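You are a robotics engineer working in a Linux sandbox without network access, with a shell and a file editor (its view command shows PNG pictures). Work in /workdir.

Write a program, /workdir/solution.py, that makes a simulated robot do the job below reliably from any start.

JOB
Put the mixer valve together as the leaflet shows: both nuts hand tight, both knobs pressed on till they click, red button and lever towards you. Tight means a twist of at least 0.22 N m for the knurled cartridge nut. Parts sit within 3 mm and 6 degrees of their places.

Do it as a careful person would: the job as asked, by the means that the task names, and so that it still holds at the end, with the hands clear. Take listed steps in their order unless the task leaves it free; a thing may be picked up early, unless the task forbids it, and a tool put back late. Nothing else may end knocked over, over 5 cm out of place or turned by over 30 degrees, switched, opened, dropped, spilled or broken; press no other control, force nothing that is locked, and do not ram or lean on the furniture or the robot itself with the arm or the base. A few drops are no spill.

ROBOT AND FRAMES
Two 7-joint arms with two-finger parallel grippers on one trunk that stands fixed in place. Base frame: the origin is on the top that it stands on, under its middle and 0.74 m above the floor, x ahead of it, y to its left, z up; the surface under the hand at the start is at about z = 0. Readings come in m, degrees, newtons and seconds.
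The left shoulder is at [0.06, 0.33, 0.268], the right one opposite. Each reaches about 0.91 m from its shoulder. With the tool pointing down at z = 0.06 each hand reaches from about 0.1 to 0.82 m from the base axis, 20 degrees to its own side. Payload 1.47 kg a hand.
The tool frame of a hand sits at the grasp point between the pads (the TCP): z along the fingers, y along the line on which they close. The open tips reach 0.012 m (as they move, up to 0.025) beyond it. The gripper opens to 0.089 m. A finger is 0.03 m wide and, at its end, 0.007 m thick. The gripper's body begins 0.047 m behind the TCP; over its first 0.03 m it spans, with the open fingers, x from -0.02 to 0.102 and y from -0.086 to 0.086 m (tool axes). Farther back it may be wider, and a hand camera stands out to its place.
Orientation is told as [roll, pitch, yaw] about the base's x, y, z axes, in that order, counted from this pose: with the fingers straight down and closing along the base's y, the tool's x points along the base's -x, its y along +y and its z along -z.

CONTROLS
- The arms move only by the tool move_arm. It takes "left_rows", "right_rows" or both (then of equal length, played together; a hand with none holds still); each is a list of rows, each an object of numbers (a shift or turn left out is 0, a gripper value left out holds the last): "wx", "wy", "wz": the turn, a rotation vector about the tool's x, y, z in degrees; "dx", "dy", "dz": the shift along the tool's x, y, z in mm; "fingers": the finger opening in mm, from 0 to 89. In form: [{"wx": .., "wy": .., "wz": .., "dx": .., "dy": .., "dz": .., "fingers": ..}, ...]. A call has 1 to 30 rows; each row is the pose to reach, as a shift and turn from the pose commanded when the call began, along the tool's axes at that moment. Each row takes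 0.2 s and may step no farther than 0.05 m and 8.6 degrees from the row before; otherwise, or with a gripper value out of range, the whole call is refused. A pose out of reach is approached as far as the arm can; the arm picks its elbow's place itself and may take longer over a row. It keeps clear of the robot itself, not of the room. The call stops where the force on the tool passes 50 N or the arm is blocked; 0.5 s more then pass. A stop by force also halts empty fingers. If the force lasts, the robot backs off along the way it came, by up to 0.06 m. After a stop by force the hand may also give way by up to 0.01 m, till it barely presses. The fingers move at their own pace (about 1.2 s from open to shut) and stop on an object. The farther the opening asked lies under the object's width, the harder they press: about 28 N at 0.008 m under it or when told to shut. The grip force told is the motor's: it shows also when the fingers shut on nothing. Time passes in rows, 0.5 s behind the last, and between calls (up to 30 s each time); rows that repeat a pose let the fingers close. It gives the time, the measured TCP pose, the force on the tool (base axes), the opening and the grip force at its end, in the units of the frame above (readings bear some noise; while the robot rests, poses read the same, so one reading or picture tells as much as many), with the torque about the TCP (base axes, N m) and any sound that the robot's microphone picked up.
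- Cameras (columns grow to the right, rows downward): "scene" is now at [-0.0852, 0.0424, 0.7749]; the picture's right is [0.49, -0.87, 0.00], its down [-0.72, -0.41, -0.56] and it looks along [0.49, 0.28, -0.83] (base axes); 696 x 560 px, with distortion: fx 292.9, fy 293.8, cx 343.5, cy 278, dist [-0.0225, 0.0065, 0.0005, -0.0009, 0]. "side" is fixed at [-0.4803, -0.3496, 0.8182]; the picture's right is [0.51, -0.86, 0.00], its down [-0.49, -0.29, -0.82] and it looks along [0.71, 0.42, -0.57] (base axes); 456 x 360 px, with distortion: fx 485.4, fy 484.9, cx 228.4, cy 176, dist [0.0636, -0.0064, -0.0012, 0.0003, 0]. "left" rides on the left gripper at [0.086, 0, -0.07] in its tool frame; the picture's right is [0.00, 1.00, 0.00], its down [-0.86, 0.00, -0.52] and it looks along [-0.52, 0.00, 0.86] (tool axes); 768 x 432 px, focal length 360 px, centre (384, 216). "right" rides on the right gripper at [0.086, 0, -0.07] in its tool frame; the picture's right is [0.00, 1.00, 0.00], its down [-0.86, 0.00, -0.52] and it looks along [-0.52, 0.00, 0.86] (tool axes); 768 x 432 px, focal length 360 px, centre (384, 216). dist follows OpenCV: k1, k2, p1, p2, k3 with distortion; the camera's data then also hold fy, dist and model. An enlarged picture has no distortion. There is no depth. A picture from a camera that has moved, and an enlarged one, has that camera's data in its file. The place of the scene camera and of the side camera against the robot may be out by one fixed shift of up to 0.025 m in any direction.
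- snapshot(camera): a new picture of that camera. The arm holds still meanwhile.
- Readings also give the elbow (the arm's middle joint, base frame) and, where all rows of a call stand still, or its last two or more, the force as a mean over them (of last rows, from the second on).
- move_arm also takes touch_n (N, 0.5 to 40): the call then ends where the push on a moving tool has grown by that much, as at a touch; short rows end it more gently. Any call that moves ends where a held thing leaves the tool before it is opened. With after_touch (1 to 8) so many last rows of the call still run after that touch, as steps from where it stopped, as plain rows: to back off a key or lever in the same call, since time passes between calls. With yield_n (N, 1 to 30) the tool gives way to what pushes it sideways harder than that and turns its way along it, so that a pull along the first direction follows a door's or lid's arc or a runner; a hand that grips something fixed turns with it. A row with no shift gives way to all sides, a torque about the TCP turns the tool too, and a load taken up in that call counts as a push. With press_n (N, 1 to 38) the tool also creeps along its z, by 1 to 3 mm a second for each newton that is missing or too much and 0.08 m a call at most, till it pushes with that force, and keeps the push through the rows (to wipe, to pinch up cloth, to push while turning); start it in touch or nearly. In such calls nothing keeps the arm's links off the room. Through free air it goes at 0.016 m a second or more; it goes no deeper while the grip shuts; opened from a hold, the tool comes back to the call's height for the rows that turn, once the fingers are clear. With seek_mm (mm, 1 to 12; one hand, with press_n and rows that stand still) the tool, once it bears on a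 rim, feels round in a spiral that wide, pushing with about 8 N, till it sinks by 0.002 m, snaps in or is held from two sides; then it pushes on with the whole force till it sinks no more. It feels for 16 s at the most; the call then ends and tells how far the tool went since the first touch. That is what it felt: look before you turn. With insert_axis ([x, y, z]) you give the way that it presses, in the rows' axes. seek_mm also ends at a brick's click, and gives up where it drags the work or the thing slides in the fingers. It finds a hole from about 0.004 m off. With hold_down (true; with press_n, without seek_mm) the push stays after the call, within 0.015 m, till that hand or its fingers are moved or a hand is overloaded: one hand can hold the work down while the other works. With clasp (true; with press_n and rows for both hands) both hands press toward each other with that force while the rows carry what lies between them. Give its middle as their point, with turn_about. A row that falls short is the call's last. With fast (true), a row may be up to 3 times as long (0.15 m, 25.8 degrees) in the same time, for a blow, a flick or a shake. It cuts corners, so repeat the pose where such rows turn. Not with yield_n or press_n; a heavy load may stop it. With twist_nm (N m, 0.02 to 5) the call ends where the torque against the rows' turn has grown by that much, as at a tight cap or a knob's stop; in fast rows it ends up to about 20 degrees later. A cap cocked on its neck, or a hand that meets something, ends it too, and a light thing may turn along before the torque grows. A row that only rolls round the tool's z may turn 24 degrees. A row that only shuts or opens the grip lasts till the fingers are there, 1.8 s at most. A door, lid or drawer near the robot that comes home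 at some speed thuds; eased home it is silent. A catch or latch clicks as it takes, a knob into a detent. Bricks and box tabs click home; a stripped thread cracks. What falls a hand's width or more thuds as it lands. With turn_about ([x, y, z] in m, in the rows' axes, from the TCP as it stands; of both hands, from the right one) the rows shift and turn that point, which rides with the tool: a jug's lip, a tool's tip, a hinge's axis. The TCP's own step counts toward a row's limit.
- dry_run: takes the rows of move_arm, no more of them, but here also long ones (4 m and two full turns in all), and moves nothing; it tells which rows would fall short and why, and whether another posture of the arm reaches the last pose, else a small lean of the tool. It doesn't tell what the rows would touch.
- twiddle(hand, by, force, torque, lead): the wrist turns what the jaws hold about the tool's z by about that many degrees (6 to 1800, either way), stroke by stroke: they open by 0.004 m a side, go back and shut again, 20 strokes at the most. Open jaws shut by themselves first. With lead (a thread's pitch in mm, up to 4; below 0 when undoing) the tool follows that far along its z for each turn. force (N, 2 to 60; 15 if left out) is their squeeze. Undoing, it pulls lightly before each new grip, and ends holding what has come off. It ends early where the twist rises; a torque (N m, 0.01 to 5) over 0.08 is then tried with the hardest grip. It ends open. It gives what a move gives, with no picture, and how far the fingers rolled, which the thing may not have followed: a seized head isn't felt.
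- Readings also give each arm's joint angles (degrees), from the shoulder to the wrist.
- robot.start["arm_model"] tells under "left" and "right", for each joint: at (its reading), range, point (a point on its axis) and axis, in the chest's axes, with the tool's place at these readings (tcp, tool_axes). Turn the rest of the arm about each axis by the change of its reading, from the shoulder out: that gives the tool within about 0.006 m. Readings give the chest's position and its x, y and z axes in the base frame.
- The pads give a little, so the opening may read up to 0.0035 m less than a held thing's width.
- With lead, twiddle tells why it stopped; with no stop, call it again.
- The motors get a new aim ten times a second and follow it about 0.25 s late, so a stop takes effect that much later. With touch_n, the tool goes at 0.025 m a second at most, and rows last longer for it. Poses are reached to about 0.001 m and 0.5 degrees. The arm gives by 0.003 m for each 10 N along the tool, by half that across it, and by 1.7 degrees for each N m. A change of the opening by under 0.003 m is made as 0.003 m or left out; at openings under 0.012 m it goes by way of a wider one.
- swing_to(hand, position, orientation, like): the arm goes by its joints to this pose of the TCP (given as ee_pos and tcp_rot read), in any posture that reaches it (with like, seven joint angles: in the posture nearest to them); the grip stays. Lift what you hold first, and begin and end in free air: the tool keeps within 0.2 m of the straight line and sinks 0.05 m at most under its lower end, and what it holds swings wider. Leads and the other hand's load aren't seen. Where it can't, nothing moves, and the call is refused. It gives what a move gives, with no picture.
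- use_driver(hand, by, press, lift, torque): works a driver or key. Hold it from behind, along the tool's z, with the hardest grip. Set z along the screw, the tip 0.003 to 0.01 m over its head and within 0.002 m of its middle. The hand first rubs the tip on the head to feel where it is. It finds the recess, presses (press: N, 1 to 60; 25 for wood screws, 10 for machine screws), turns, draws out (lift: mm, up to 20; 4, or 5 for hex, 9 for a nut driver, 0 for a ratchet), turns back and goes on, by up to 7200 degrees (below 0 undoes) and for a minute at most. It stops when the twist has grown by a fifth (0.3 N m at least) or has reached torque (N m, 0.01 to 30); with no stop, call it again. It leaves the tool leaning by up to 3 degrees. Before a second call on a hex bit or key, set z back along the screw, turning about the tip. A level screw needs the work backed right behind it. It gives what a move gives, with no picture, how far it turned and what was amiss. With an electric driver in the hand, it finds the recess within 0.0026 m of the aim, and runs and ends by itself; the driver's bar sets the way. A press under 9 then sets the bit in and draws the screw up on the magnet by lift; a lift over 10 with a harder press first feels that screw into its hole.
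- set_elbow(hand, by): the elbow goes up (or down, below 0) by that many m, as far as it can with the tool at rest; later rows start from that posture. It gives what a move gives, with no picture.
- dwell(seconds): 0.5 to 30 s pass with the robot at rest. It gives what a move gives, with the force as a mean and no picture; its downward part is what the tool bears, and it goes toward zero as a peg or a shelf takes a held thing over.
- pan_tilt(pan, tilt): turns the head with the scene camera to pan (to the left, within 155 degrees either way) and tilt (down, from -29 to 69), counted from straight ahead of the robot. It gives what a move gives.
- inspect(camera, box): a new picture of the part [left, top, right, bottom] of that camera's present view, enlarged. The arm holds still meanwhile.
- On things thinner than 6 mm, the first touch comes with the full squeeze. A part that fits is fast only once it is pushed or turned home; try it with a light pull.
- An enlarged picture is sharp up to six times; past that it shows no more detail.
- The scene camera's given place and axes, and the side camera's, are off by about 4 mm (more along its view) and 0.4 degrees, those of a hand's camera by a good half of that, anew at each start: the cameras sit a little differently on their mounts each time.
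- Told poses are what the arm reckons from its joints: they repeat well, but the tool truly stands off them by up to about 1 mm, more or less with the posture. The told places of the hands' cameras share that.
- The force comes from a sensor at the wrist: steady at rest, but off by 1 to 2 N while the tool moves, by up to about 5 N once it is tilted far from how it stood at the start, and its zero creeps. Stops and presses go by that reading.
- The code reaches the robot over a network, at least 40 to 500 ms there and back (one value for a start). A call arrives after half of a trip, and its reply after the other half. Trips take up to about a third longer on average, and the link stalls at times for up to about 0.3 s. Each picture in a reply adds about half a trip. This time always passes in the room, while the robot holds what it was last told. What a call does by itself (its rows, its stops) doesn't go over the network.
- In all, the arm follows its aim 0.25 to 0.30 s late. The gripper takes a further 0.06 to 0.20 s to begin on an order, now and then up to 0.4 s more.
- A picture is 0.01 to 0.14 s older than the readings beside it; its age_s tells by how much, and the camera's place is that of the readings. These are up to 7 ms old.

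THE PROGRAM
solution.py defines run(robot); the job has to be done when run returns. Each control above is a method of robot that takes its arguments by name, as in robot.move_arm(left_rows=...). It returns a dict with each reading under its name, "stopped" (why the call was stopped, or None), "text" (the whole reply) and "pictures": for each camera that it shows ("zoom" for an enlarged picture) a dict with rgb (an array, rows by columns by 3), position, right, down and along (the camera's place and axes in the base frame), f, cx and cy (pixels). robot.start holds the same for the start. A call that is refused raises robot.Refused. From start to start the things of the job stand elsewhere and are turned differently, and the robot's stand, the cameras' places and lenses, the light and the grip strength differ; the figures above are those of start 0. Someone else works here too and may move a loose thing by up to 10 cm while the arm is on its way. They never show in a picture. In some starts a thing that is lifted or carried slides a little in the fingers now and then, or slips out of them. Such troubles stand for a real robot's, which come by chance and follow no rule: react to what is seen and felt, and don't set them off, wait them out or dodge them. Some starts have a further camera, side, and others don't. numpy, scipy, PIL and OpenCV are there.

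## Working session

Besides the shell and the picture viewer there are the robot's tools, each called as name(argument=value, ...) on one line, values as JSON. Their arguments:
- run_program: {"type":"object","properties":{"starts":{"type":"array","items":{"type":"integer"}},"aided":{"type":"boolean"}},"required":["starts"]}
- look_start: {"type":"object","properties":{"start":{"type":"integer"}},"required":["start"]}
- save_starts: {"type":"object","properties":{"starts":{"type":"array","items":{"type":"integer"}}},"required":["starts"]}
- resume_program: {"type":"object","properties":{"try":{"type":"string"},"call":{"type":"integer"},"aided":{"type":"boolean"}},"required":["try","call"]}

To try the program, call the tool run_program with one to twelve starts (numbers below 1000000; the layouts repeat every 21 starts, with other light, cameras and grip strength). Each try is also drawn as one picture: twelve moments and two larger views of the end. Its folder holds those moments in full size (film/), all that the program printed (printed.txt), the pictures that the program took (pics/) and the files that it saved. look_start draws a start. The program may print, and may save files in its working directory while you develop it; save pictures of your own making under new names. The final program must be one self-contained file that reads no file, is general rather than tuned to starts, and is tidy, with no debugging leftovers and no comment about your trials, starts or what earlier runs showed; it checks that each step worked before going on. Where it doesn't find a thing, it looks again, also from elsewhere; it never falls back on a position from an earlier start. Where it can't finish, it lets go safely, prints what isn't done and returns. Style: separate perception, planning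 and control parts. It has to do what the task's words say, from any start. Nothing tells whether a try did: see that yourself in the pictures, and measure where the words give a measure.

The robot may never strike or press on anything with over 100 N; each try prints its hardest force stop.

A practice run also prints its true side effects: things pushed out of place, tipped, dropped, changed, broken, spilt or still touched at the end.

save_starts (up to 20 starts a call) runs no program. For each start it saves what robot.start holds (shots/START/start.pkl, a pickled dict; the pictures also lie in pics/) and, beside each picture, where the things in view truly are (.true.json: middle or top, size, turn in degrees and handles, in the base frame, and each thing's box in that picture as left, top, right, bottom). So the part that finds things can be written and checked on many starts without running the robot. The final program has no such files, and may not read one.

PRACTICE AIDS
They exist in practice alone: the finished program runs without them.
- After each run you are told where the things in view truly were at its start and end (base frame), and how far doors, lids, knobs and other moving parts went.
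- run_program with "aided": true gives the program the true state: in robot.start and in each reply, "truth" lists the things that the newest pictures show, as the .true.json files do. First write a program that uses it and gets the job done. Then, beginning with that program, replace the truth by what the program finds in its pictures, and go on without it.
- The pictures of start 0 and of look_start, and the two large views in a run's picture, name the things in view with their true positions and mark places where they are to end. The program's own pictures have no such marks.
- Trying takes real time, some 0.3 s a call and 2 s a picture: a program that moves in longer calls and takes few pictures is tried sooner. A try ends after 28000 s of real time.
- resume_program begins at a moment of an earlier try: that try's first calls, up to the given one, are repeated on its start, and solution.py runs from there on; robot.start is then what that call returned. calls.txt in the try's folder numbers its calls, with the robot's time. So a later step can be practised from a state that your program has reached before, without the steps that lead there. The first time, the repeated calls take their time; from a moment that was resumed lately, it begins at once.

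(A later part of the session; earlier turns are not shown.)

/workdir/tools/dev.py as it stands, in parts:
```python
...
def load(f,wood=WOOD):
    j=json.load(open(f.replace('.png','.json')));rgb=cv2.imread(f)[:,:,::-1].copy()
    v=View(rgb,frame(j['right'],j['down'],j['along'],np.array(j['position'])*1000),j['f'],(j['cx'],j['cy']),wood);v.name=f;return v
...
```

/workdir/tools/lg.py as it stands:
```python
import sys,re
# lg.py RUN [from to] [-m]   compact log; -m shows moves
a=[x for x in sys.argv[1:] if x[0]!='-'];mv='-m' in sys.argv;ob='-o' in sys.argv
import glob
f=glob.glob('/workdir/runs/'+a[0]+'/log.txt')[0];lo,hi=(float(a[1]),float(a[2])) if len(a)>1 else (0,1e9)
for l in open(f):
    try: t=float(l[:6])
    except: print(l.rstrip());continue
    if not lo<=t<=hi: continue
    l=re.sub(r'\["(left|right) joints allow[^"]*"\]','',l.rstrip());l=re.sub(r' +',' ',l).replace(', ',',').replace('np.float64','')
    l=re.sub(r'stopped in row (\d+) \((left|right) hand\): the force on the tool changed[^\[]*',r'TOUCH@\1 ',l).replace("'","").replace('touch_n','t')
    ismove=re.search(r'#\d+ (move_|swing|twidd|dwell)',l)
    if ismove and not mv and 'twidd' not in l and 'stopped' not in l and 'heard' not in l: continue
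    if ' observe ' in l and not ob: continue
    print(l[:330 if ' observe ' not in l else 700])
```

```bash
cd /workdir; grep -h -B3 "REFUSED" runs/01[58]_*/log.txt | cut -c1-260 | head -60; python3 - <<'E'
import pickle
s=pickle.load(open('/workdir/shots/0/start.pkl','rb'))
print(s['arm_model']['right']['range'],s['arm_model']['left']['range']); print([k for k in s])
E
```

```text
 573.2 #272 refind face plate 0.79 [204.8, -367.5, 0.2] y-150.6 t1.5 was face plate 0.76 [205.0, -367.6, 0.1] y-150.5 t0.8
 573.2 #272 plan_grasp 0.1s ('right', 78.03, 'direct', [169.8, -386.6, 23.5], 'lean 1', [5, -11, -21, 170, 165, -20, -31])
 575.4 #273    move_ r (1, {'fingers': 69.0})  -> [194.9, -388.6, 117.4] [7.5, 0.5, 29.6] q [25, -24, -43, 156, 165, -49, -34]  F [-0.3, -0.6, 0.4] Mz -0.02 w 68.8  
 575.4 #274 REFUSED swing_to it found no way there; nothing moved
 575.4 #274 EXC in travel Setback("the right arm can't go that way: it found no way there; nothing moved")
 575.4 #274 plan_grasp 0.1s ('right', 78.05, 'direct', [169.8, -386.6, 23.5], 'lean 1', [5, -11, -21, 170, 165, -20, -31])
 576.4 #275    move_ r (1, {'fingers': 69.0})  -> [194.9, -388.6, 117.4] [7.5, 0.5, 29.6] q [25, -24, -43, 156, 165, -49, -34]  F [-0.2, -0.6, 0.5] Mz -0.02 w 68.8  
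 576.4 #276 REFUSED swing_to it found no way there; nothing moved
 576.4 #276 EXC in travel Setback("the right arm can't go that way: it found no way there; nothing moved")
 576.4 #276 plan_grasp 0.1s ('right', 78.05, 'direct', [169.8, -386.6, 23.5], 'lean 1', [5, -11, -21, 170, 165, -20, -31])
 577.4 #277    move_ r (1, {'fingers': 69.0})  -> [194.9, -388.6, 117.4] [7.5, 0.5, 29.6] q [25, -24, -43, 156, 165, -49, -34]  F [-0.2, -0.6, 0.5] Mz -0.02 w 68.8  
 577.4 #278 REFUSED swing_to it found no way there; nothing moved
--
  49.1 #38    swing r   -> [285.8, -200.7, 399.7] [-0.1, -0.1, 101.0] q [31, -40, -1, 123, 0, 97, 110] dq 1 F [0.0, -0.1, 0.1] Mz 0.0 w 88.8  
  51.3 #39    swing l   -> [124.7, 88.7, 219.4] [0.1, 0.0, -5.0] q [75, -46, 0, 156, 0, 70, -110] dq 0 F [-0.3, -0.1, 0.1] Mz 0.01 w 31.2  
  54.0 #40    swing l   -> [266.2, -29.2, 312.9] [41.8, 52.2, 149.3] q [72, -42, -9, 159, 83, 9, -67] dq 2 F [0.3, -0.9, 0.5] Mz -0.01 w 31.2  
  54.0 #41 REFUSED swing_to it found no way there; nothing moved
  54.0 #41 EXC in travel Setback("the left arm can't go that way: it found no way there; nothing moved")
  54.0 #41 plan_grasp 0.2s ('left', 72.98, 'direct', [153.1, 255.1, 54.0], 'lean 0', [70, -20, -22, 169, 165, -30, -28])
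  55.6 #42    move_ l (1, {'fingers': 31.1})  -> [266.0, -29.4, 313.0] [41.7, 52.3, 149.2] q [72, -42, -9, 159, 83, 9, -67]  F [0.2, -0.9, 0.4] Mz -0.01 w 31.2  
  55.6 #43 REFUSED swing_to it found no way there; nothing moved
  55.6 #43 EXC in travel Setback("the left arm can't go that way: it found no way there; nothing moved")
  55.6 #43 plan_grasp 0.2s ('left', 72.98, 'direct', [153.1, 255.1, 54.0], 'lean 0', [70, -20, -22, 169, 165, -30, -28])
  57.2 #44    move_ l (1, {'fingers': 31.1})  -> [266.0, -29.3, 313.0] [41.7, 52.3, 149.2] q [72, -42, -9, 159, 83, 9, -67]  F [0.2, -1.0, 0.5] Mz -0.01 w 31.2  
  57.2 #45 REFUSED swing_to it found no way there; nothing moved
  57.2 #45 EXC in travel Setback("the left arm can't go that way: it found no way there; nothing moved")
  57.2 #45 plan_grasp 0.2s ('left', 72.98, 'direct', [153.1, 255.1, 54.0], 'lean 0', [70, -20, -22, 169, 165, -30, -28])
  58.9 #46    move_ l (1, {'fingers': 31.1})  -> [266.0, -29.4, 313.1] [41.7, 52.3, 149.2] q [72, -42, -9, 159, 83, 9, -67]  F [0.1, -0.9, 0.4] Mz 0.0 w 31.2  
  58.9 #47 REFUSED swing_to it found no way there; nothing moved
  58.9 #47 EXC in travel Setback("the left arm can't go that way: it found no way there; nothing moved")
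  58.9 #47 plan_grasp 0.2s ('left', 72.98, 'direct', [153.1, 255.1, 54.0], 'lean 0', [70, -20, -22, 169, 165, -30, -28])
  60.5 #48    move_ l (1, {'fingers': 31.1})  -> [266.0, -29.3, 313.0] [41.7, 52.3, 149.2] q [72, -42, -9, 159, 83, 9, -67]  F [0.1, -1.0, 0.4] Mz 0.01 w 31.2  
  60.5 #49 REFUSED swing_to it found no way there; nothing moved
  60.5 #49 EXC in travel Setback("the left arm can't go that way: it found no way there; nothing moved")
  60.5 #49 plan_grasp 0.2s ('left', 72.98, 'direct', [153.1, 255.1, 54.0], 'lean 0', [70, -20, -22, 169, 165, -30, -28])
  62.1 #50    move_ l (1, {'fingers': 31.1})  -> [266.0, -29.3, 313.0] [41.7, 52.3, 149.2] q [72, -42, -9, 159, 83, 9, -67]  F [0.2, -0.9, 0.5] Mz 0.0 w 31.2  
  62.1 #51 REFUSED swing_to it found no way there; nothing moved
--
 144.8 #103    swing l   -> [104.7, 166.1, 420.1] [0.0, -0.1, 78.7] q [73, -54, 1, 125, 1, 109, -28] dq 2 F [0.0, -0.1, 0.1] Mz 0.0 w 47.7  
 147.2 #104    swing l   -> [187.3, -81.7, 471.6] [72.5, 54.2, 155.2] q [74, -44, -9, 145, 83, 32, -61] dq 2 F [-0.1, 0.0, 0.2] Mz 0.03 w 47.7  
 148.9 #105    swing l   -> [309.8, 35.6, 267.0] [51.2, 30.9, -173.5] q [76, -41, -14, 157, 118, -9, -72] dq 6 F [-0.3, -0.2, 0.4] Mz 0.04 w 47.7  
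 148.9 #106 REFUSED swing_to it found no way there; nothing moved
 148.9 #106 EXC in travel Setback("the left arm can't go that way: it found no way there; nothing moved")
 148.9 #106 plan_grasp 0.2s ('left', 80.27, 'direct', [143.8, 250.8, 29.8], 'lean 0', [77, -14, -25, 171, 165, -23, -98])
 149.9 #107    move_ l (1, {'fingers': 48.0})  -> [309.9, 35.3, 267.2] [51.2, 31.0, -173.6] q [76, -41, -14, 157, 118, -9, -72]  F [-0.1, 0.0, 0.3] Mz 0.0 w 47.7  
 149.9 #108 REFUSED swing_to it found no way there; nothing moved
 149.9 #108 EXC in travel Setback("the left arm can't go that way: it found no way there; nothing moved")
 149.9 #108 plan_grasp 0.2s ('left', 80.27, 'direct', [143.8, 250.8, 29.8], 'lean 0', [77, -14, -25, 171, 165, -23, -98])
 151.1 #109    move_ l (1, {'fingers': 48.0})  -> [309.8, 35.3, 267.2] [51.2, 31.0, -173.6] q [76, -41, -14, 157, 118, -9, -72]  F [-0.2, -0.1, 0.5] Mz 0.02 w 47.7  
 151.1 #110 REFUSED swing_to it found no way there; nothing moved
 151.1 #110 EXC in travel Setback("the left arm can't go that way: it found no way there; nothing moved")
 151.1 #110 plan_grasp 0.2s ('left', 80.27, 'direct', [143.8, 250.8, 29.8], 'lean 0', [77, -14, -25, 171, 165, -23, -98])
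 152.2 #111    move_ l (1, {'fingers': 48.0})  -> [309.9, 35.4, 267.2] [51.2, 31.0, -173.6] q [76, -41, -14, 157, 118, -9, -72]  F [-0.1, -0.2, 0.4] Mz 0.02 w 47.7  
 152.2 #112 REFUSED swing_to it found no way there; nothing moved
 152.2 #112 EXC in travel Setback("the left arm can't go that way: it found no way there; nothing moved")
 152.2 #112 plan_grasp 0.2s ('left', 80.27, 'direct', [143.8, 250.8, 29.8], 'lean 0', [77, -14, -25, 171, 165, -23, -98])
 153.3 #113    move_ l (1, {'fingers': 48.0})  -> [309.8, 35.4, 267.2] [51.2, 31.0, -173.6] q [76, -41, -14, 157, 118, -9, -72]  F [-0.1, -0.1, 0.4] Mz 0.01 w 47.7  
 153.3 #114 REFUSED swing_to it found no way there; nothing moved
[[-175.0, 175.0], [-116.0, 118.0], [-175.0, 175.0], [-3.0, 181.0], [-175.0, 175.0], [-95.0, 178.0], [-175.0, 175.0]] [[-175.0, 175.0], [-116.0, 118.0], [-175.0, 175.0], [-3.0, 181.0], [-175.0, 175.0], [-95.0, 178.0], [-175.0, 175.0]]
['stopped', 'text', 'time', 'left_ee_pos', 'left_tcp_rot', 'left_contact_force', 'left_moment', 'left_width', 'left_gripper_force', 'left_joint angles', 'left_elbow', 'right_ee_pos', 'right_tcp_rot', 'right_contact_force', 'right_moment', 'right_width', 'right_gripper_force', 'right_joint angles', 'right_elbow', 'chest position', 'chest axes', 'head pan, tilt', 'pictures', 'arm_model']
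```

```bash
cd /workdir; cat tools/drops.py /tmp/f0.py /tmp/f1.py; grep -h -B2 "no free way" runs/018_*/log.txt | cut -c1-220 | head -40
```

```text
import sys;sys.path.insert(0,'/workdir/tools')
from dev import *
NAMES={'white':WHITE,'blue':FLOW,'nut':NUTS,'ring':RING,'sleeve':SLEEVES,'plate':PLATE,'temperature':KNOB,'lever':LEVER}
KEY={v.name:k for k,v in NAMES.items()}
def drops(runs=None):
    out=[]
    for d in sorted(glob.glob('/workdir/runs/018_start*')) if runs is None else runs:
        run=os.path.basename(d);R=[r for r in recs(run) if r['tag'] in('far','near','zoom')]
        for i,r in enumerate(R):
            if r['tag']=='far' and i+2<len(R) and R[i+1]['tag']=='near':
                z=R[i+2];c=sorted([t for t in z['truth'] if KEY[r['kind']] in t['name']],key=lambda t:norm(np.array(t['centre'])*1000-z['at']))
                if c: out.append(dict(run=run,kind=KN[r['kind']],far=r,near=R[i+1],zoom=z,t=c[0],c=np.array(c[0]['centre'])*1000))
    return out
if __name__=='__main__':
    D=drops();print(len(D));ims=[]
    for i,d in enumerate(D):
        if d['kind'] is PLATE or (d['kind'] in (FLOW,RING,WHITE) and d['c'][2]<13 and i%3): continue
        v=d['zoom']['view'].near(d['c'],44,44/110);im=overlay(v,[])
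        cv2.putText(im,'%d t%d z%.0f'%(i,d['t']['tilt'],d['c'][2]),(4,14),0,.5,(255,255,0),1,cv2.LINE_AA);ims.append((KINDS.index(d['kind']),im))
    sheet([im for k,im in sorted(ims,key=lambda x:x[0])],8)
def cached():
    D=pickle.load(open('/tmp/drops.pkl','rb'))
    for d in D: d['kind']=KN[d['kind']]
    return D
def vw(r): return load(r['file'],r['wood']).posed(r['camera'])
import sys;sys.path.insert(0,'/workdir/tools')
from drops import *
pickle.dump([{k:(v if k not in('far','near','zoom','kind') else v.name if k=='kind' else {a:b for a,b in v.items() if a!='view'}) for k,v in d.items()} for d in drops()],open('/tmp/drops.pkl','wb'))
import sys;sys.path.insert(0,'/workdir/tools')
from drops import *
tag=sys.argv[1];ims=[];S={}
for i,d in enumerate(cached()):
    k=d['kind']
    if k is PLATE or (len(sys.argv)>2 and KEY[k.name] not in sys.argv[2:]): continue
    v=vw(d[tag]);t=time.time();c=d['c'];spot=c+(v.eye-c)*(16-c[2])/(v.eye-c)[2];spot[2]=0
    if not v.covers(v.project(c),15): continue
    b=find_fallen(v,k,spot+[5,-4,0],18 if tag!='zoom' else 10)
    tt=d['t']['tilt'];tl=tilt_of(b.pose)
    if k.reversible: tt=min(tt,180-tt);tl=min(tl,180-tl)
    bad=norm(b.middle-c)>4 or abs(tt-tl)>6
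    S.setdefault(KEY[k.name],[]).append('%.2f/%.1f'%(b.score,norm(b.middle-c)))
    if bad: print(i,KEY[k.name],'t',tt,'z',c[2],'| %.2f'%(b.score),(b.middle-c).round(1),'t%.0f'%tl,'bottom %.1f'%b.bottom,'%.1fs'%(time.time()-t))
    if bad: ims.append(overlay(v.near(c,50,50/140),[(k.body,b.pose,str(i))]))
for k,v in S.items(): print(k,*v)
if ims: sheet(ims,6)
 102.3 #78    move_ r (1, {'fingers': 0.0})  -> [215.5, 17.8, 49.0] [0.1, -0.1, -135.0] q [63, 4, 3, 147, 0, 29, 21]  F [0.1, 0.0, 0.2] Mz 0.01 w 42.3  
 104.1 #79    move_ r (6, {'dx': 0.4, 'dy': 0.3, 'dz': -89.4, 'wx': 0.1, 'wy': 0.1})  -> [216.9, 18.2, 138.9] [0.0, 0.0, -135.0] q [62, -9, 4, 143, 1, 46, 20]  F [0.2, 0.1, -0.7] Mz 0.02 w 42.3  
 104.1 #79 EXC in travel Setback('there is no free way')
 104.1 #79 skip Setback('there is no free way')
--
  52.7 #43    move_ r (1, {'fingers': 0.0})  -> [266.8, -40.4, 53.1] [-0.2, 0.2, 104.7] q [49, -1, 6, 152, 0, 29, 130]  F [0.0, 0.0, 0.3] Mz 0.01 w 18.0  
  54.8 #44    move_ r (7, {'dx': 0.6, 'dy': -0.2, 'dz': -90.1, 'wx': -0.2, 'wy': -0.2, 'wz': -0.3})  -> [267.2, -41.0, 143.7] [0.1, 0.1, 104.7] q [52, -15, 2, 147, 1, 48, 129]  F [-0.1, 0.2, -0.6] Mz 0.0 w 18.0  
  54.8 #44 EXC in travel Setback('there is no free way')
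  54.8 #44 skip Setback('there is no free way')
--
 235.6 #139 DROP stop ring foot 116 tilt 0 [{'name': 'red stop ring', 'centre': [0.271, 0.23, 0.014], 'size': [0.03, 0.03, 0.009], 'yaw': 67.0, 'tilt': 0, 'foot_top_z': [0.009, 0.018]}] dist 42.40778230466667
 235.6 #139 plan_travel 19.1s None
 235.6 #139 EXC in travel Setback('there is no free way')
 235.6 #139 skip Setback('there is no free way')
--
 141.4 #100    move_ r (1, {'fingers': 0.0})  -> [120.9, 132.9, 34.4] [-0.2, 0.3, -57.4] q [78, 18, 4, 129, -2, 32, -39]  F [0.2, 0.0, 0.1] Mz 0.0 w 41.4  
 143.3 #101    move_ r (6, {'dx': 0.1, 'dy': -0.7, 'dz': -90.0, 'wx': -0.2, 'wy': -0.3, 'wz': -0.4})  -> [120.4, 132.2, 124.6] [0.3, 0.2, -56.9] q [77, 7, 6, 127, -1, 46, -40]  F [0.2, 0.6, -1.5] Mz 0.0 w 41.4  
 143.3 #101 EXC in travel Setback('there is no free way')
 143.3 #101 skip Setback('there is no free way')
```

```bash
cd /workdir; grep -h "twidd" runs/015_start12/log.txt | cut -c1-520; grep -h -B1 "Slipped" runs/015_*/log.txt | cut -c1-330; grep -h "on seat" runs/015_*/log.txt | awk '{$1="";$2="";print}' | sort | cut -c10-100 | awk 'NR%2==0' | head -50
```

```text
 191.3 #89    twidd l  {'by': 720, 'force': 25, 'torque': 0.35, 'lead': 1.5} -> [426.1, 171.2, 97.5] [0.0, -0.2, 121.1] q [16, -1, 7, 142, 0, 39, -36]  F [0.0, -0.1, 0.4] Mz 0.0 w 53.6  ['fingers rolled: 720.0', 'strokes: 6']
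 231.4 #90    twidd l  {'by': 720, 'force': 25, 'torque': 0.35, 'lead': 1.5} -> [426.0, 171.6, 95.3] [0.3, -0.2, 144.0] q [14, -1, 9, 142, 1, 39, -13]  F [-0.1, 0.0, 0.4] Mz 0.0 w 53.2 the twist at the wrist rose to the torque asked for ['fingers rolled: 392.0', 'strokes: 5']
 320.2 #111    twidd l  {'by': 720, 'force': 25, 'torque': 0.35, 'lead': 1.5} -> [366.9, 112.1, 97.1] [0.8, -0.2, 91.0] q [25, -4, 10, 146, 2, 39, -55]  F [-0.1, 0.2, 0.3] Mz 0.01 w 53.6  ['fingers rolled: 720.0', 'strokes: 6']
 359.2 #112    twidd l  {'by': 720, 'force': 25, 'torque': 0.35, 'lead': 1.5} -> [366.7, 111.9, 94.8] [0.4, -0.3, 125.6] q [21, -4, 14, 146, 2, 38, -21]  F [0.2, -0.1, 0.3] Mz 0.0 w 53.6 the twist at the wrist rose to the torque asked for ['fingers rolled: 359.0', 'strokes: 5']
 610.1 #207    move_ r (2, {'dx': 0.6, 'dy': 0.5, 'dz': 10.0, 'wx': -0.3, 'wy': 0.7, 'wz': 0.7})  -> [380.9, 180.9, 149.1] [0.4, 0.9, -89.9] q [58, 29, 0, 91, 0, 59, -32]  F [-0.3, 0.4, -0.1] Mz -0.01 w 44.4 stopped in row 2 (right hand): the held thing left the tool; the commanded pose is now the measured one 
 610.1 #207 EXC in insert Slipped(array([380.9, 180.9, 149.1]))
--
 382.1 #146    move_ l (6, {'dx': 0.2, 'dy': 0.2, 'dz': -89.7, 'wx': -0.1, 'wy': -0.1})  -> [365.1, 335.1, 123.7] [-0.4, -0.2, 60.0] q [1, -24, -2, 159, -1, 44, -120]  F [0.1, 0.2, -0.3] Mz 0.0 w 22.7 stopped in row 5 (left hand): the held thing left the tool; the commanded pose is now the measured one 
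 382.1 #146 EXC in fit Slipped(array([365.1, 335.1, 123.7]))
--
  48.3 #45    swing r   -> [316.4, 160.2, 167.6] [0.2, 0.2, -148.7] q [61, 19, 2, 103, -1, 58, 32] dq 22 F [4.9, -2.2, -0.3] Mz -0.02 w 0.0 stopped (right hand): the held thing left the tool; the commanded pose is now the measured one 
  48.3 #45 EXC in travel Slipped(array([316.4, 160.2, 167.6]))
 blue cartridge 0.72 [-0.9 0.61 0.28 0.48 -0.07 -0. ]
 blue cartridge 0.74 [ 0.25 -0.91 0.74 -0.1 0.07 0. ]
 blue cartridge 0.77 [ 0.1 -0.07 -2.23 0.67 0.11 -0. ]
 blue cartridge 0.79 [-0.48 0.16 -1.77 0.41 -0. -0. ]
 cartridge nut 0.74 [ 0.46 -0.07 -0.56 -0.11 -0.63 0. ]
 cartridge nut 0.79 [-0.26 0.13 -0.32 0.09 -0.17 -0. ]
 cartridge nut 0.82 [-0.35 0.16 -0.6 -0.27 0.33 0. ]
 cartridge nut 0.86 [-0.03 -0.52 -0.06 0.03 0.48 0. ]
 cartridge nut 0.88 [-1.35 1.09 1.32 -0.11 -0.73 -0. ]
 face plate 0.82 [-0.64 0.02 -0.64 0.05 0.54 0.27]
 lever knob 0.88 [ 0.12 0.25 -0.39 -0.64 -0.39 0.33]
 sleeve 0.92 [ 1.14 -0.4 0.06 -0.29 -0.21 -0. ]
 sleeve 0.94 [ 0.1 -0.53 -0.07 -0.26 -0.36 0. ]
 sleeve 0.95 [-0.58 0.8 0.37 0.19 -0.33 -0. ]
 sleeve 0.97 [ 0.69 0.11 -0.02 -0.26 -0.27 -0. ]
 stop ring 0.94 [-0.06 -0.46 0.43 0.38 0.04 0. ]
 stop ring 0.96 [-0.2 1. 0.57 0.11 -0.03 0. ]
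 stop ring 0.98 [ 0.03 0.22 0.02 0.02 -0.01 0. ]
 temperature knob 0.83 [ 0.18 0.66 0.16 -0.56 -0.21 0.38]
 white cartridge 0.77 [-0.26 0.17 1.44 0.04 0.11 -0. ]
 white cartridge 0.79 [ 0.45 0.52 -0.65 0.11 -0.03 -0. ]
 white cartridge 0.79 [-0.16 -0.23 0.25 -0.09 -0.06 -0. ]
 white cartridge 0.81 [-0.08 -0.48 -0.58 -0.04 -0.04 -0. ]
 white cartridge 0.84 [ 3. 0.43 1.49 0.3 -0.45 -0. ]
```

```bash
cd /workdir; python3 tools/lg.py 017_start3 -m | cut -c1-300 | tail -30; cat /tmp/t6.py; ls shots; cat /tmp/w4.py
```

```text
import sys;sys.path.insert(0,'/workdir/tools')
from dev import *
VS=pickle.load(open('/workdir/valves.pkl','rb'))
class FA:
    def __init__(s,st,h): s.hand=h;s.kin=Kinematics(st,h);s.angles=np.array(st[h+'_joint angles']);s.opening=89;s.load=None
    def tool_balls(s): return np.vstack([hand_balls(s.opening)]+([part_balls(s.load)] if s.load else []))
    def balls(s): return s.kin.balls(s.angles,s.tool_balls())[0]
NAMES={'white':WHITE,'blue':FLOW,'nut':NUTS,'ring':RING,'sleeve':SLEEVES,'plate':PLATE,'temperature':KNOB,'lever':LEVER}
def mkworld(n):
    st=pickle.load(open(f'/workdir/shots/{n}/start.pkl','rb'))
    V={0:shift(395.3,140.9)@turn(z=-135),2:shift(395.3,140.9)@turn(z=-135)}.get(n,VS[n][0])
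    V=shift(*place(V))@turn(z=45*round(yaw_of(V)/45))
    T=truth(n);L=[t for t in T if t['name']=='leaflet'][0]
    W=World([FA(st,'left'),FA(st,'right')],V,shift(L['centre'][0]*1000,L['centre'][1]*1000)@turn(z=L['yaw']),V@shift(y=400))
    for t in T:
        for k,kind in NAMES.items():
            if k in t['name']:
                P=turn(z=t['yaw']);c=np.array(t['centre'])*1000-apply(P,kind.body.middle)
                W.loose.append(Part(kind,shift(c[0],c[1],t['foot_top_z'][0]*1000 if t['tilt']==0 else 12)@P))
    return W
STEPS=[(WHITE,-42,48),(FLOW,42,48),(NUTS,-42,66),(NUTS,42,66),(RING,-42,82),(SLEEVES,-42,48),(SLEEVES,42,48),(PLATE,0,68),(KNOB,-42,94),(LEVER,42,94)]
def go(W,a,q):
    t=time.time()
    for m in (25,10):
        r=plan_route(W,a,q,m)
        if r is not None: break
    if r is None: a.angles=q;return 'NOROUTE(%.1f)'%(time.time()-t)
    a.angles=q
    return '%d%s'%(len(r)-1,'!' if m<25 else '')+('(%.1f)'%(time.time()-t) if time.time()-t>.5 else '')
def park(W,b,g):
    for q in rests(W,b,leaves_room(g))[:4]:
        old=b.angles
        r='stay' if (q==old).all() else go(W,b,q)
        if 'NO' not in r: return 'park%.0f/'%ball_gaps(b.balls(),g.arm.kin.balls([g.angles,g.low_angles],g.arm.tool_balls()).reshape(-1,4))+r
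        b.angles=old
    return 'NOPARK'
if __name__=='__main__':
  for n in map(int,sys.argv[1:]):
    W=mkworld(n);print('layout',n)
    for kind,x,z in STEPS:
        seat=W.valve@shift(x,0,z);c=[p for p in W.loose if p.kind is kind]
        if not c: continue
        p=c[0];t=time.time();g=plan_grasp(W,p,seat);dt=time.time()-t
        if not g: print('  ',kind.name,'NO GRASP',place(p.pose));W.loose.remove(p);continue
        a=g.arm;o=W.other(a);a.opening=kind.opening
        avoid=a.kin.balls(np.vstack([between(a.angles,g.angles)[::4],g.angles,g.low_angles]),a.tool_balls()).reshape(-1,4)
        s=park(W,o,g)+' '+go(W,a,g.angles)
        W.loose.remove(p);hold=inv(g.low)@p.pose;a.load=Part(kind,hold);a.opening=kind.width
        pl=plan_placing(W,a,kind,hold,seat) if g.direct else plan_set_down(W,a,kind,hold)
        if pl:
            avoid=a.kin.balls(np.vstack([between(a.angles,pl.angles)[::4],pl.angles,pl.low_angles]),a.tool_balls()).reshape(-1,4)
            s+=' | '+park(W,o,pl)+' '+go(W,a,pl.angles)
        else: s+=' NOPLACE'
        a.load=None;W.mounted.append(Part(kind,seat))
        if g.cost>55 or 'NO' in s or '!' in s or '(' in s or len(sys.argv)<3: print('   %-16s %s r%.0f c%.0f %s lean%.0f q%s %s t%.1f'%(kind.name,a.hand[0],norm(place(g.low)[:2]-a.kin.base[:2]),g.cost,'' if g.direct else 'INDIRECT',180-tilt_of(g.low),g.low_angles.round().astype(int).tolist(),s,dt))
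0
1
10
11
12
13
14
15
16
17
18
19
2
3
4
5
6
7
8
9
import sys;sys.path.insert(0,'/workdir/tools')
from dev import *
out={}
for n in (1,2,3,4,5,9,11,12):
    for r in recs('015_start%d'%n):
        if r['view'] and r['tag']=='hand':
            k=KN[r['kind']]
            f=find_in_hand(r['view'],Part(k,r['start']),r['tool'],r['opening']);d=inv(r['tool'])
            out.setdefault(k.name,[]).append('%d: %.2f %s t%.1f'%(n,f.score,(place(d@f.pose)-place(d@r['start'])).round(1),tilt_of(inv(r['start'])@f.pose)))
for k,v in out.items(): print(k,' | '.join(v))Traceback (most recent call last):
  File "/workdir/tools/lg.py", line 5, in <module>
    f=glob.glob('/workdir/runs/'+a[0]+'/log.txt')[0];lo,hi=(float(a[1]),float(a[2])) if len(a)>1 else (0,1e9)
      ~~~~~~~~~~~~~~~~~~~~~~~~~~~~~~~~~~~~~~~~~~~^^^
IndexError: list index out of range
```

```bash
cd /workdir; ls runs/017_start3 runs/016_start3; cut -c1-260 runs/017_start3/printed.txt | head -40; ls tools; grep -n "heard\|fingers rolled" -r tools /tmp/*.py | head; grep -h "heard" runs/*/log.txt | cut -c1-300 | head -12
```

```text
runs/016_start3:
calls.txt
film
film.png
printed.txt
solution.py

runs/017_start3:
calls.txt
film
film.png
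printed.txt
solution.py
push 561.7 [0.4262, 0.1712, 0.1296] [0.0, 0.5, 166.6] [0.2, -0.1, 0.4] 0.0415 stopped in row 9 (right hand): the force on the tool changed None
open 563.0 [0.4262, 0.1712, 0.1294] [0.0, 0.5, 166.6] [0.3, 0.0, -0.1] 0.0521  None
up 564.1 [0.4253, 0.1704, 0.1572] [-0.1, 0.5, 166.6] [0.2, 0.0, -0.5] 0.0521  None
shut 565.8 [0.4258, 0.1703, 0.1573] [-0.1, 0.5, 166.6] [0.2, 0.0, -0.4] 0.0  None
touch 567.9 [0.4261, 0.1713, 0.1498] [-0.1, 0.5, 166.6] [0.2, 0.0, 0.4] 0.0 stopped in row 7 (right hand): the force on the tool changed None
press16 570.2 [0.4262, 0.1725, 0.1495] [-0.3, 0.4, 166.7] [0.1, 0.0, 2.0] 0.0 stopped in row 8 (right hand): the force on the tool changed None
still 571.3 [0.4264, 0.1723, 0.1495] [-0.3, 0.5, 166.7] [-0.3, 0.4, 2.9] 0.0  None
press22 573.8 [0.4258, 0.1714, 0.1485] [-0.5, 0.3, 166.8] [-1.0, -2.5, 4.0] 0.0 stopped in row 9 (right hand): the force on the tool changed snap
still 574.9 [0.4256, 0.1713, 0.1486] [-0.1, 0.5, 166.3] [-0.4, 1.2, 2.3] 0.0  None
press28 577.6 [0.4256, 0.1709, 0.1485] [0.1, 0.2, 166.6] [-1.2, -2.0, 2.6] 0.0 stopped in row 10 (right hand): the force on the tool change None
still 578.7 [0.4256, 0.171, 0.1485] [0.0, 0.4, 166.6] [-1.2, -1.7, 2.3] 0.0  None
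press34 581.8 [0.4257, 0.171, 0.1484] [0.0, 0.0, 166.9] [-1.0, -2.1, 2.9] 0.0 stopped in row 12 (right hand): the force on the tool change None
still 582.9 [0.4255, 0.1709, 0.1485] [-0.3, 0.5, 166.4] [0.1, 0.1, 0.7] 0.0  None
up 583.9 [0.4253, 0.1704, 0.1683] [-0.4, 0.5, 166.4] [0.1, -0.1, -0.6] 0.0  None
build.py
dev.py
drops.py
lg.py
meas.py
mont.py
prof.py
wrap.py
x_drop.py
tools/lg.py:13:    if ismove and not mv and 'twidd' not in l and 'stopped' not in l and 'heard' not in l: continue
 557.4 #217    move_ l (11, {'dx': -0.3, 'dy': 0.1, 'dz': 32.0}) {'touch_n': 34} -> [428.5, 168.9, 116.6] [-0.2, 0.8, 135.4] q [21, -3, 2, 141, 0, 41, -21]  F [-5.6, -2.5, 17.8] Mz 0.02 w 41.6  ['heard: snap']
 598.9 #239    move_ r (11, {'dx': -0.6, 'dy': 0.1, 'dz': 32.0}) {'touch_n': 34} -> [366.4, 111.7, 116.8] [-0.1, 1.1, 134.1] q [55, 20, 0, 110, -2, 50, 102]  F [-5.9, -7.2, 17.3] Mz 0.0 w 41.6  ['heard: snap']
  54.9 #46    move_ r (5, {'dx': np.float64(-19.1), 'dy': np.float64(97.4), 'dz': np.float64(4.7), 'fingers': 65.0})  -> [294.4, 182.4, 159.3] [-0.3, -14.8, 105.0] q [61, 15, 2, 114, 14, 41, 128]  F [-0.1, -0.4, -0.2] Mz 0.0 w 64.9  ['heard: thud']
  85.2 #65    move_ l (5, {'dx': np.float64(75.8), 'dy': np.float64(55.5), 'dz': np.float64(-0.6), 'fingers': 71.4})  -> [265.1, 230.5, 157.0] [-0.3, -0.3, 30.1] q [23, -49, 3, 168, 3, 61, -126]  F [0.1, 0.2, 0.0] Mz 0.0 w 70.8  ['heard: thud']
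 121.6 #87    move_ l (5, {'dy': np.float64(0.5), 'dz': np.float64(0.1), 'fingers': 72.3})  -> [470.8, 257.3, 168.8] [6.4, 12.1, 60.7] q [19, 2, -13, 123, 10, 66, -119]  F [-0.5, 0.3, -0.2] Mz 0.01 w 71.5  ['heard: thud']
 198.0 #135    move_ l (5, {'dx': np.float64(-4.8), 'dy': np.float64(4.9), 'dz': np.float64(1.6), 'fingers': 59.6})  -> [277.6, 170.3, 146.1] [12.3, -6.2, 89.4] q [34, -22, 1, 151, 2, 65, -56]  F [-0.5, 0.6, -0.3] Mz 0.03 w 59.6  ['heard: thud']
  50.9 #46    move_ r (5, {'dx': np.float64(-8.9), 'dy': np.float64(-5.0), 'dz': np.float64(-0.1), 'fingers': 48.1})  -> [454.1, 164.8, 188.9] [0.1, 0.3, 135.0] q [51, 34, 1, 76, -1, 70, 97]  F [0.4, 0.0, 0.1] Mz 0.01 w 47.6  ['heard: thud, thud']
  77.7 #62    move_ r (5, {'dx': np.float64(4.4), 'dy': np.float64(-12.1), 'dz': np.float64(2.4), 'fingers': 65.0})  -> [387.9, 377.8, 160.3] [-5.2, 15.8, -135.5] q [65, 64, 0, 34, -1, 65, 20]  F [0.0, 0.1, -0.2] Mz 0.0 w 64.7  ['heard: thud']
 124.0 #91    move_ l (5, {'dx': np.float64(-9.3), 'dy': np.float64(-30.2), 'dz': np.float64(-0.1), 'fingers': 48.1})  -> [492.3, 356.7, 165.4] [0.3, -0.3, -180.0] q [3, -2, -7, 130, 0, 52, -4]  F [0.1, -0.3, 0.5] Mz 0.0 w 47.6  ['heard: thud']
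  57.9 #46    move_ r (1, {'fingers': 80.0})  -> [267.0, -40.9, 143.2] [0.1, 0.1, 105.2] q [52, -15, 2, 147, 1, 48, 129]  F [-0.1, -0.1, -0.1] Mz 0.0 w 79.9  ['heard: thud']
 127.4 #83    move_ r (5, {'dx': np.float64(-44.8), 'dy': np.float64(-57.3), 'dz': np.float64(-12.2), 'fingers': 71.4})  -> [188.6, 228.8, 163.0] [-0.1, 15.4, -119.9] q [75, 14, 3, 115, -9, 36, 25]  F [-0.1, -0.4, 0.0] Mz 0.01 w 71.6  ['heard: thud']
 161.9 #102    move_ l (5, {'dx': np.float64(-13.5), 'dy': np.float64(-21.5), 'dz': np.float64(6.4), 'fingers': 72.3})  -> [381.6, 258.0, 175.4] [-13.8, -4.6, -134.7] q [12, -12, 2, 137, -3, 69, 60]  F [0.8, 0.1, 0.4] Mz 0.03 w 72.4  ['heard: thud']
```

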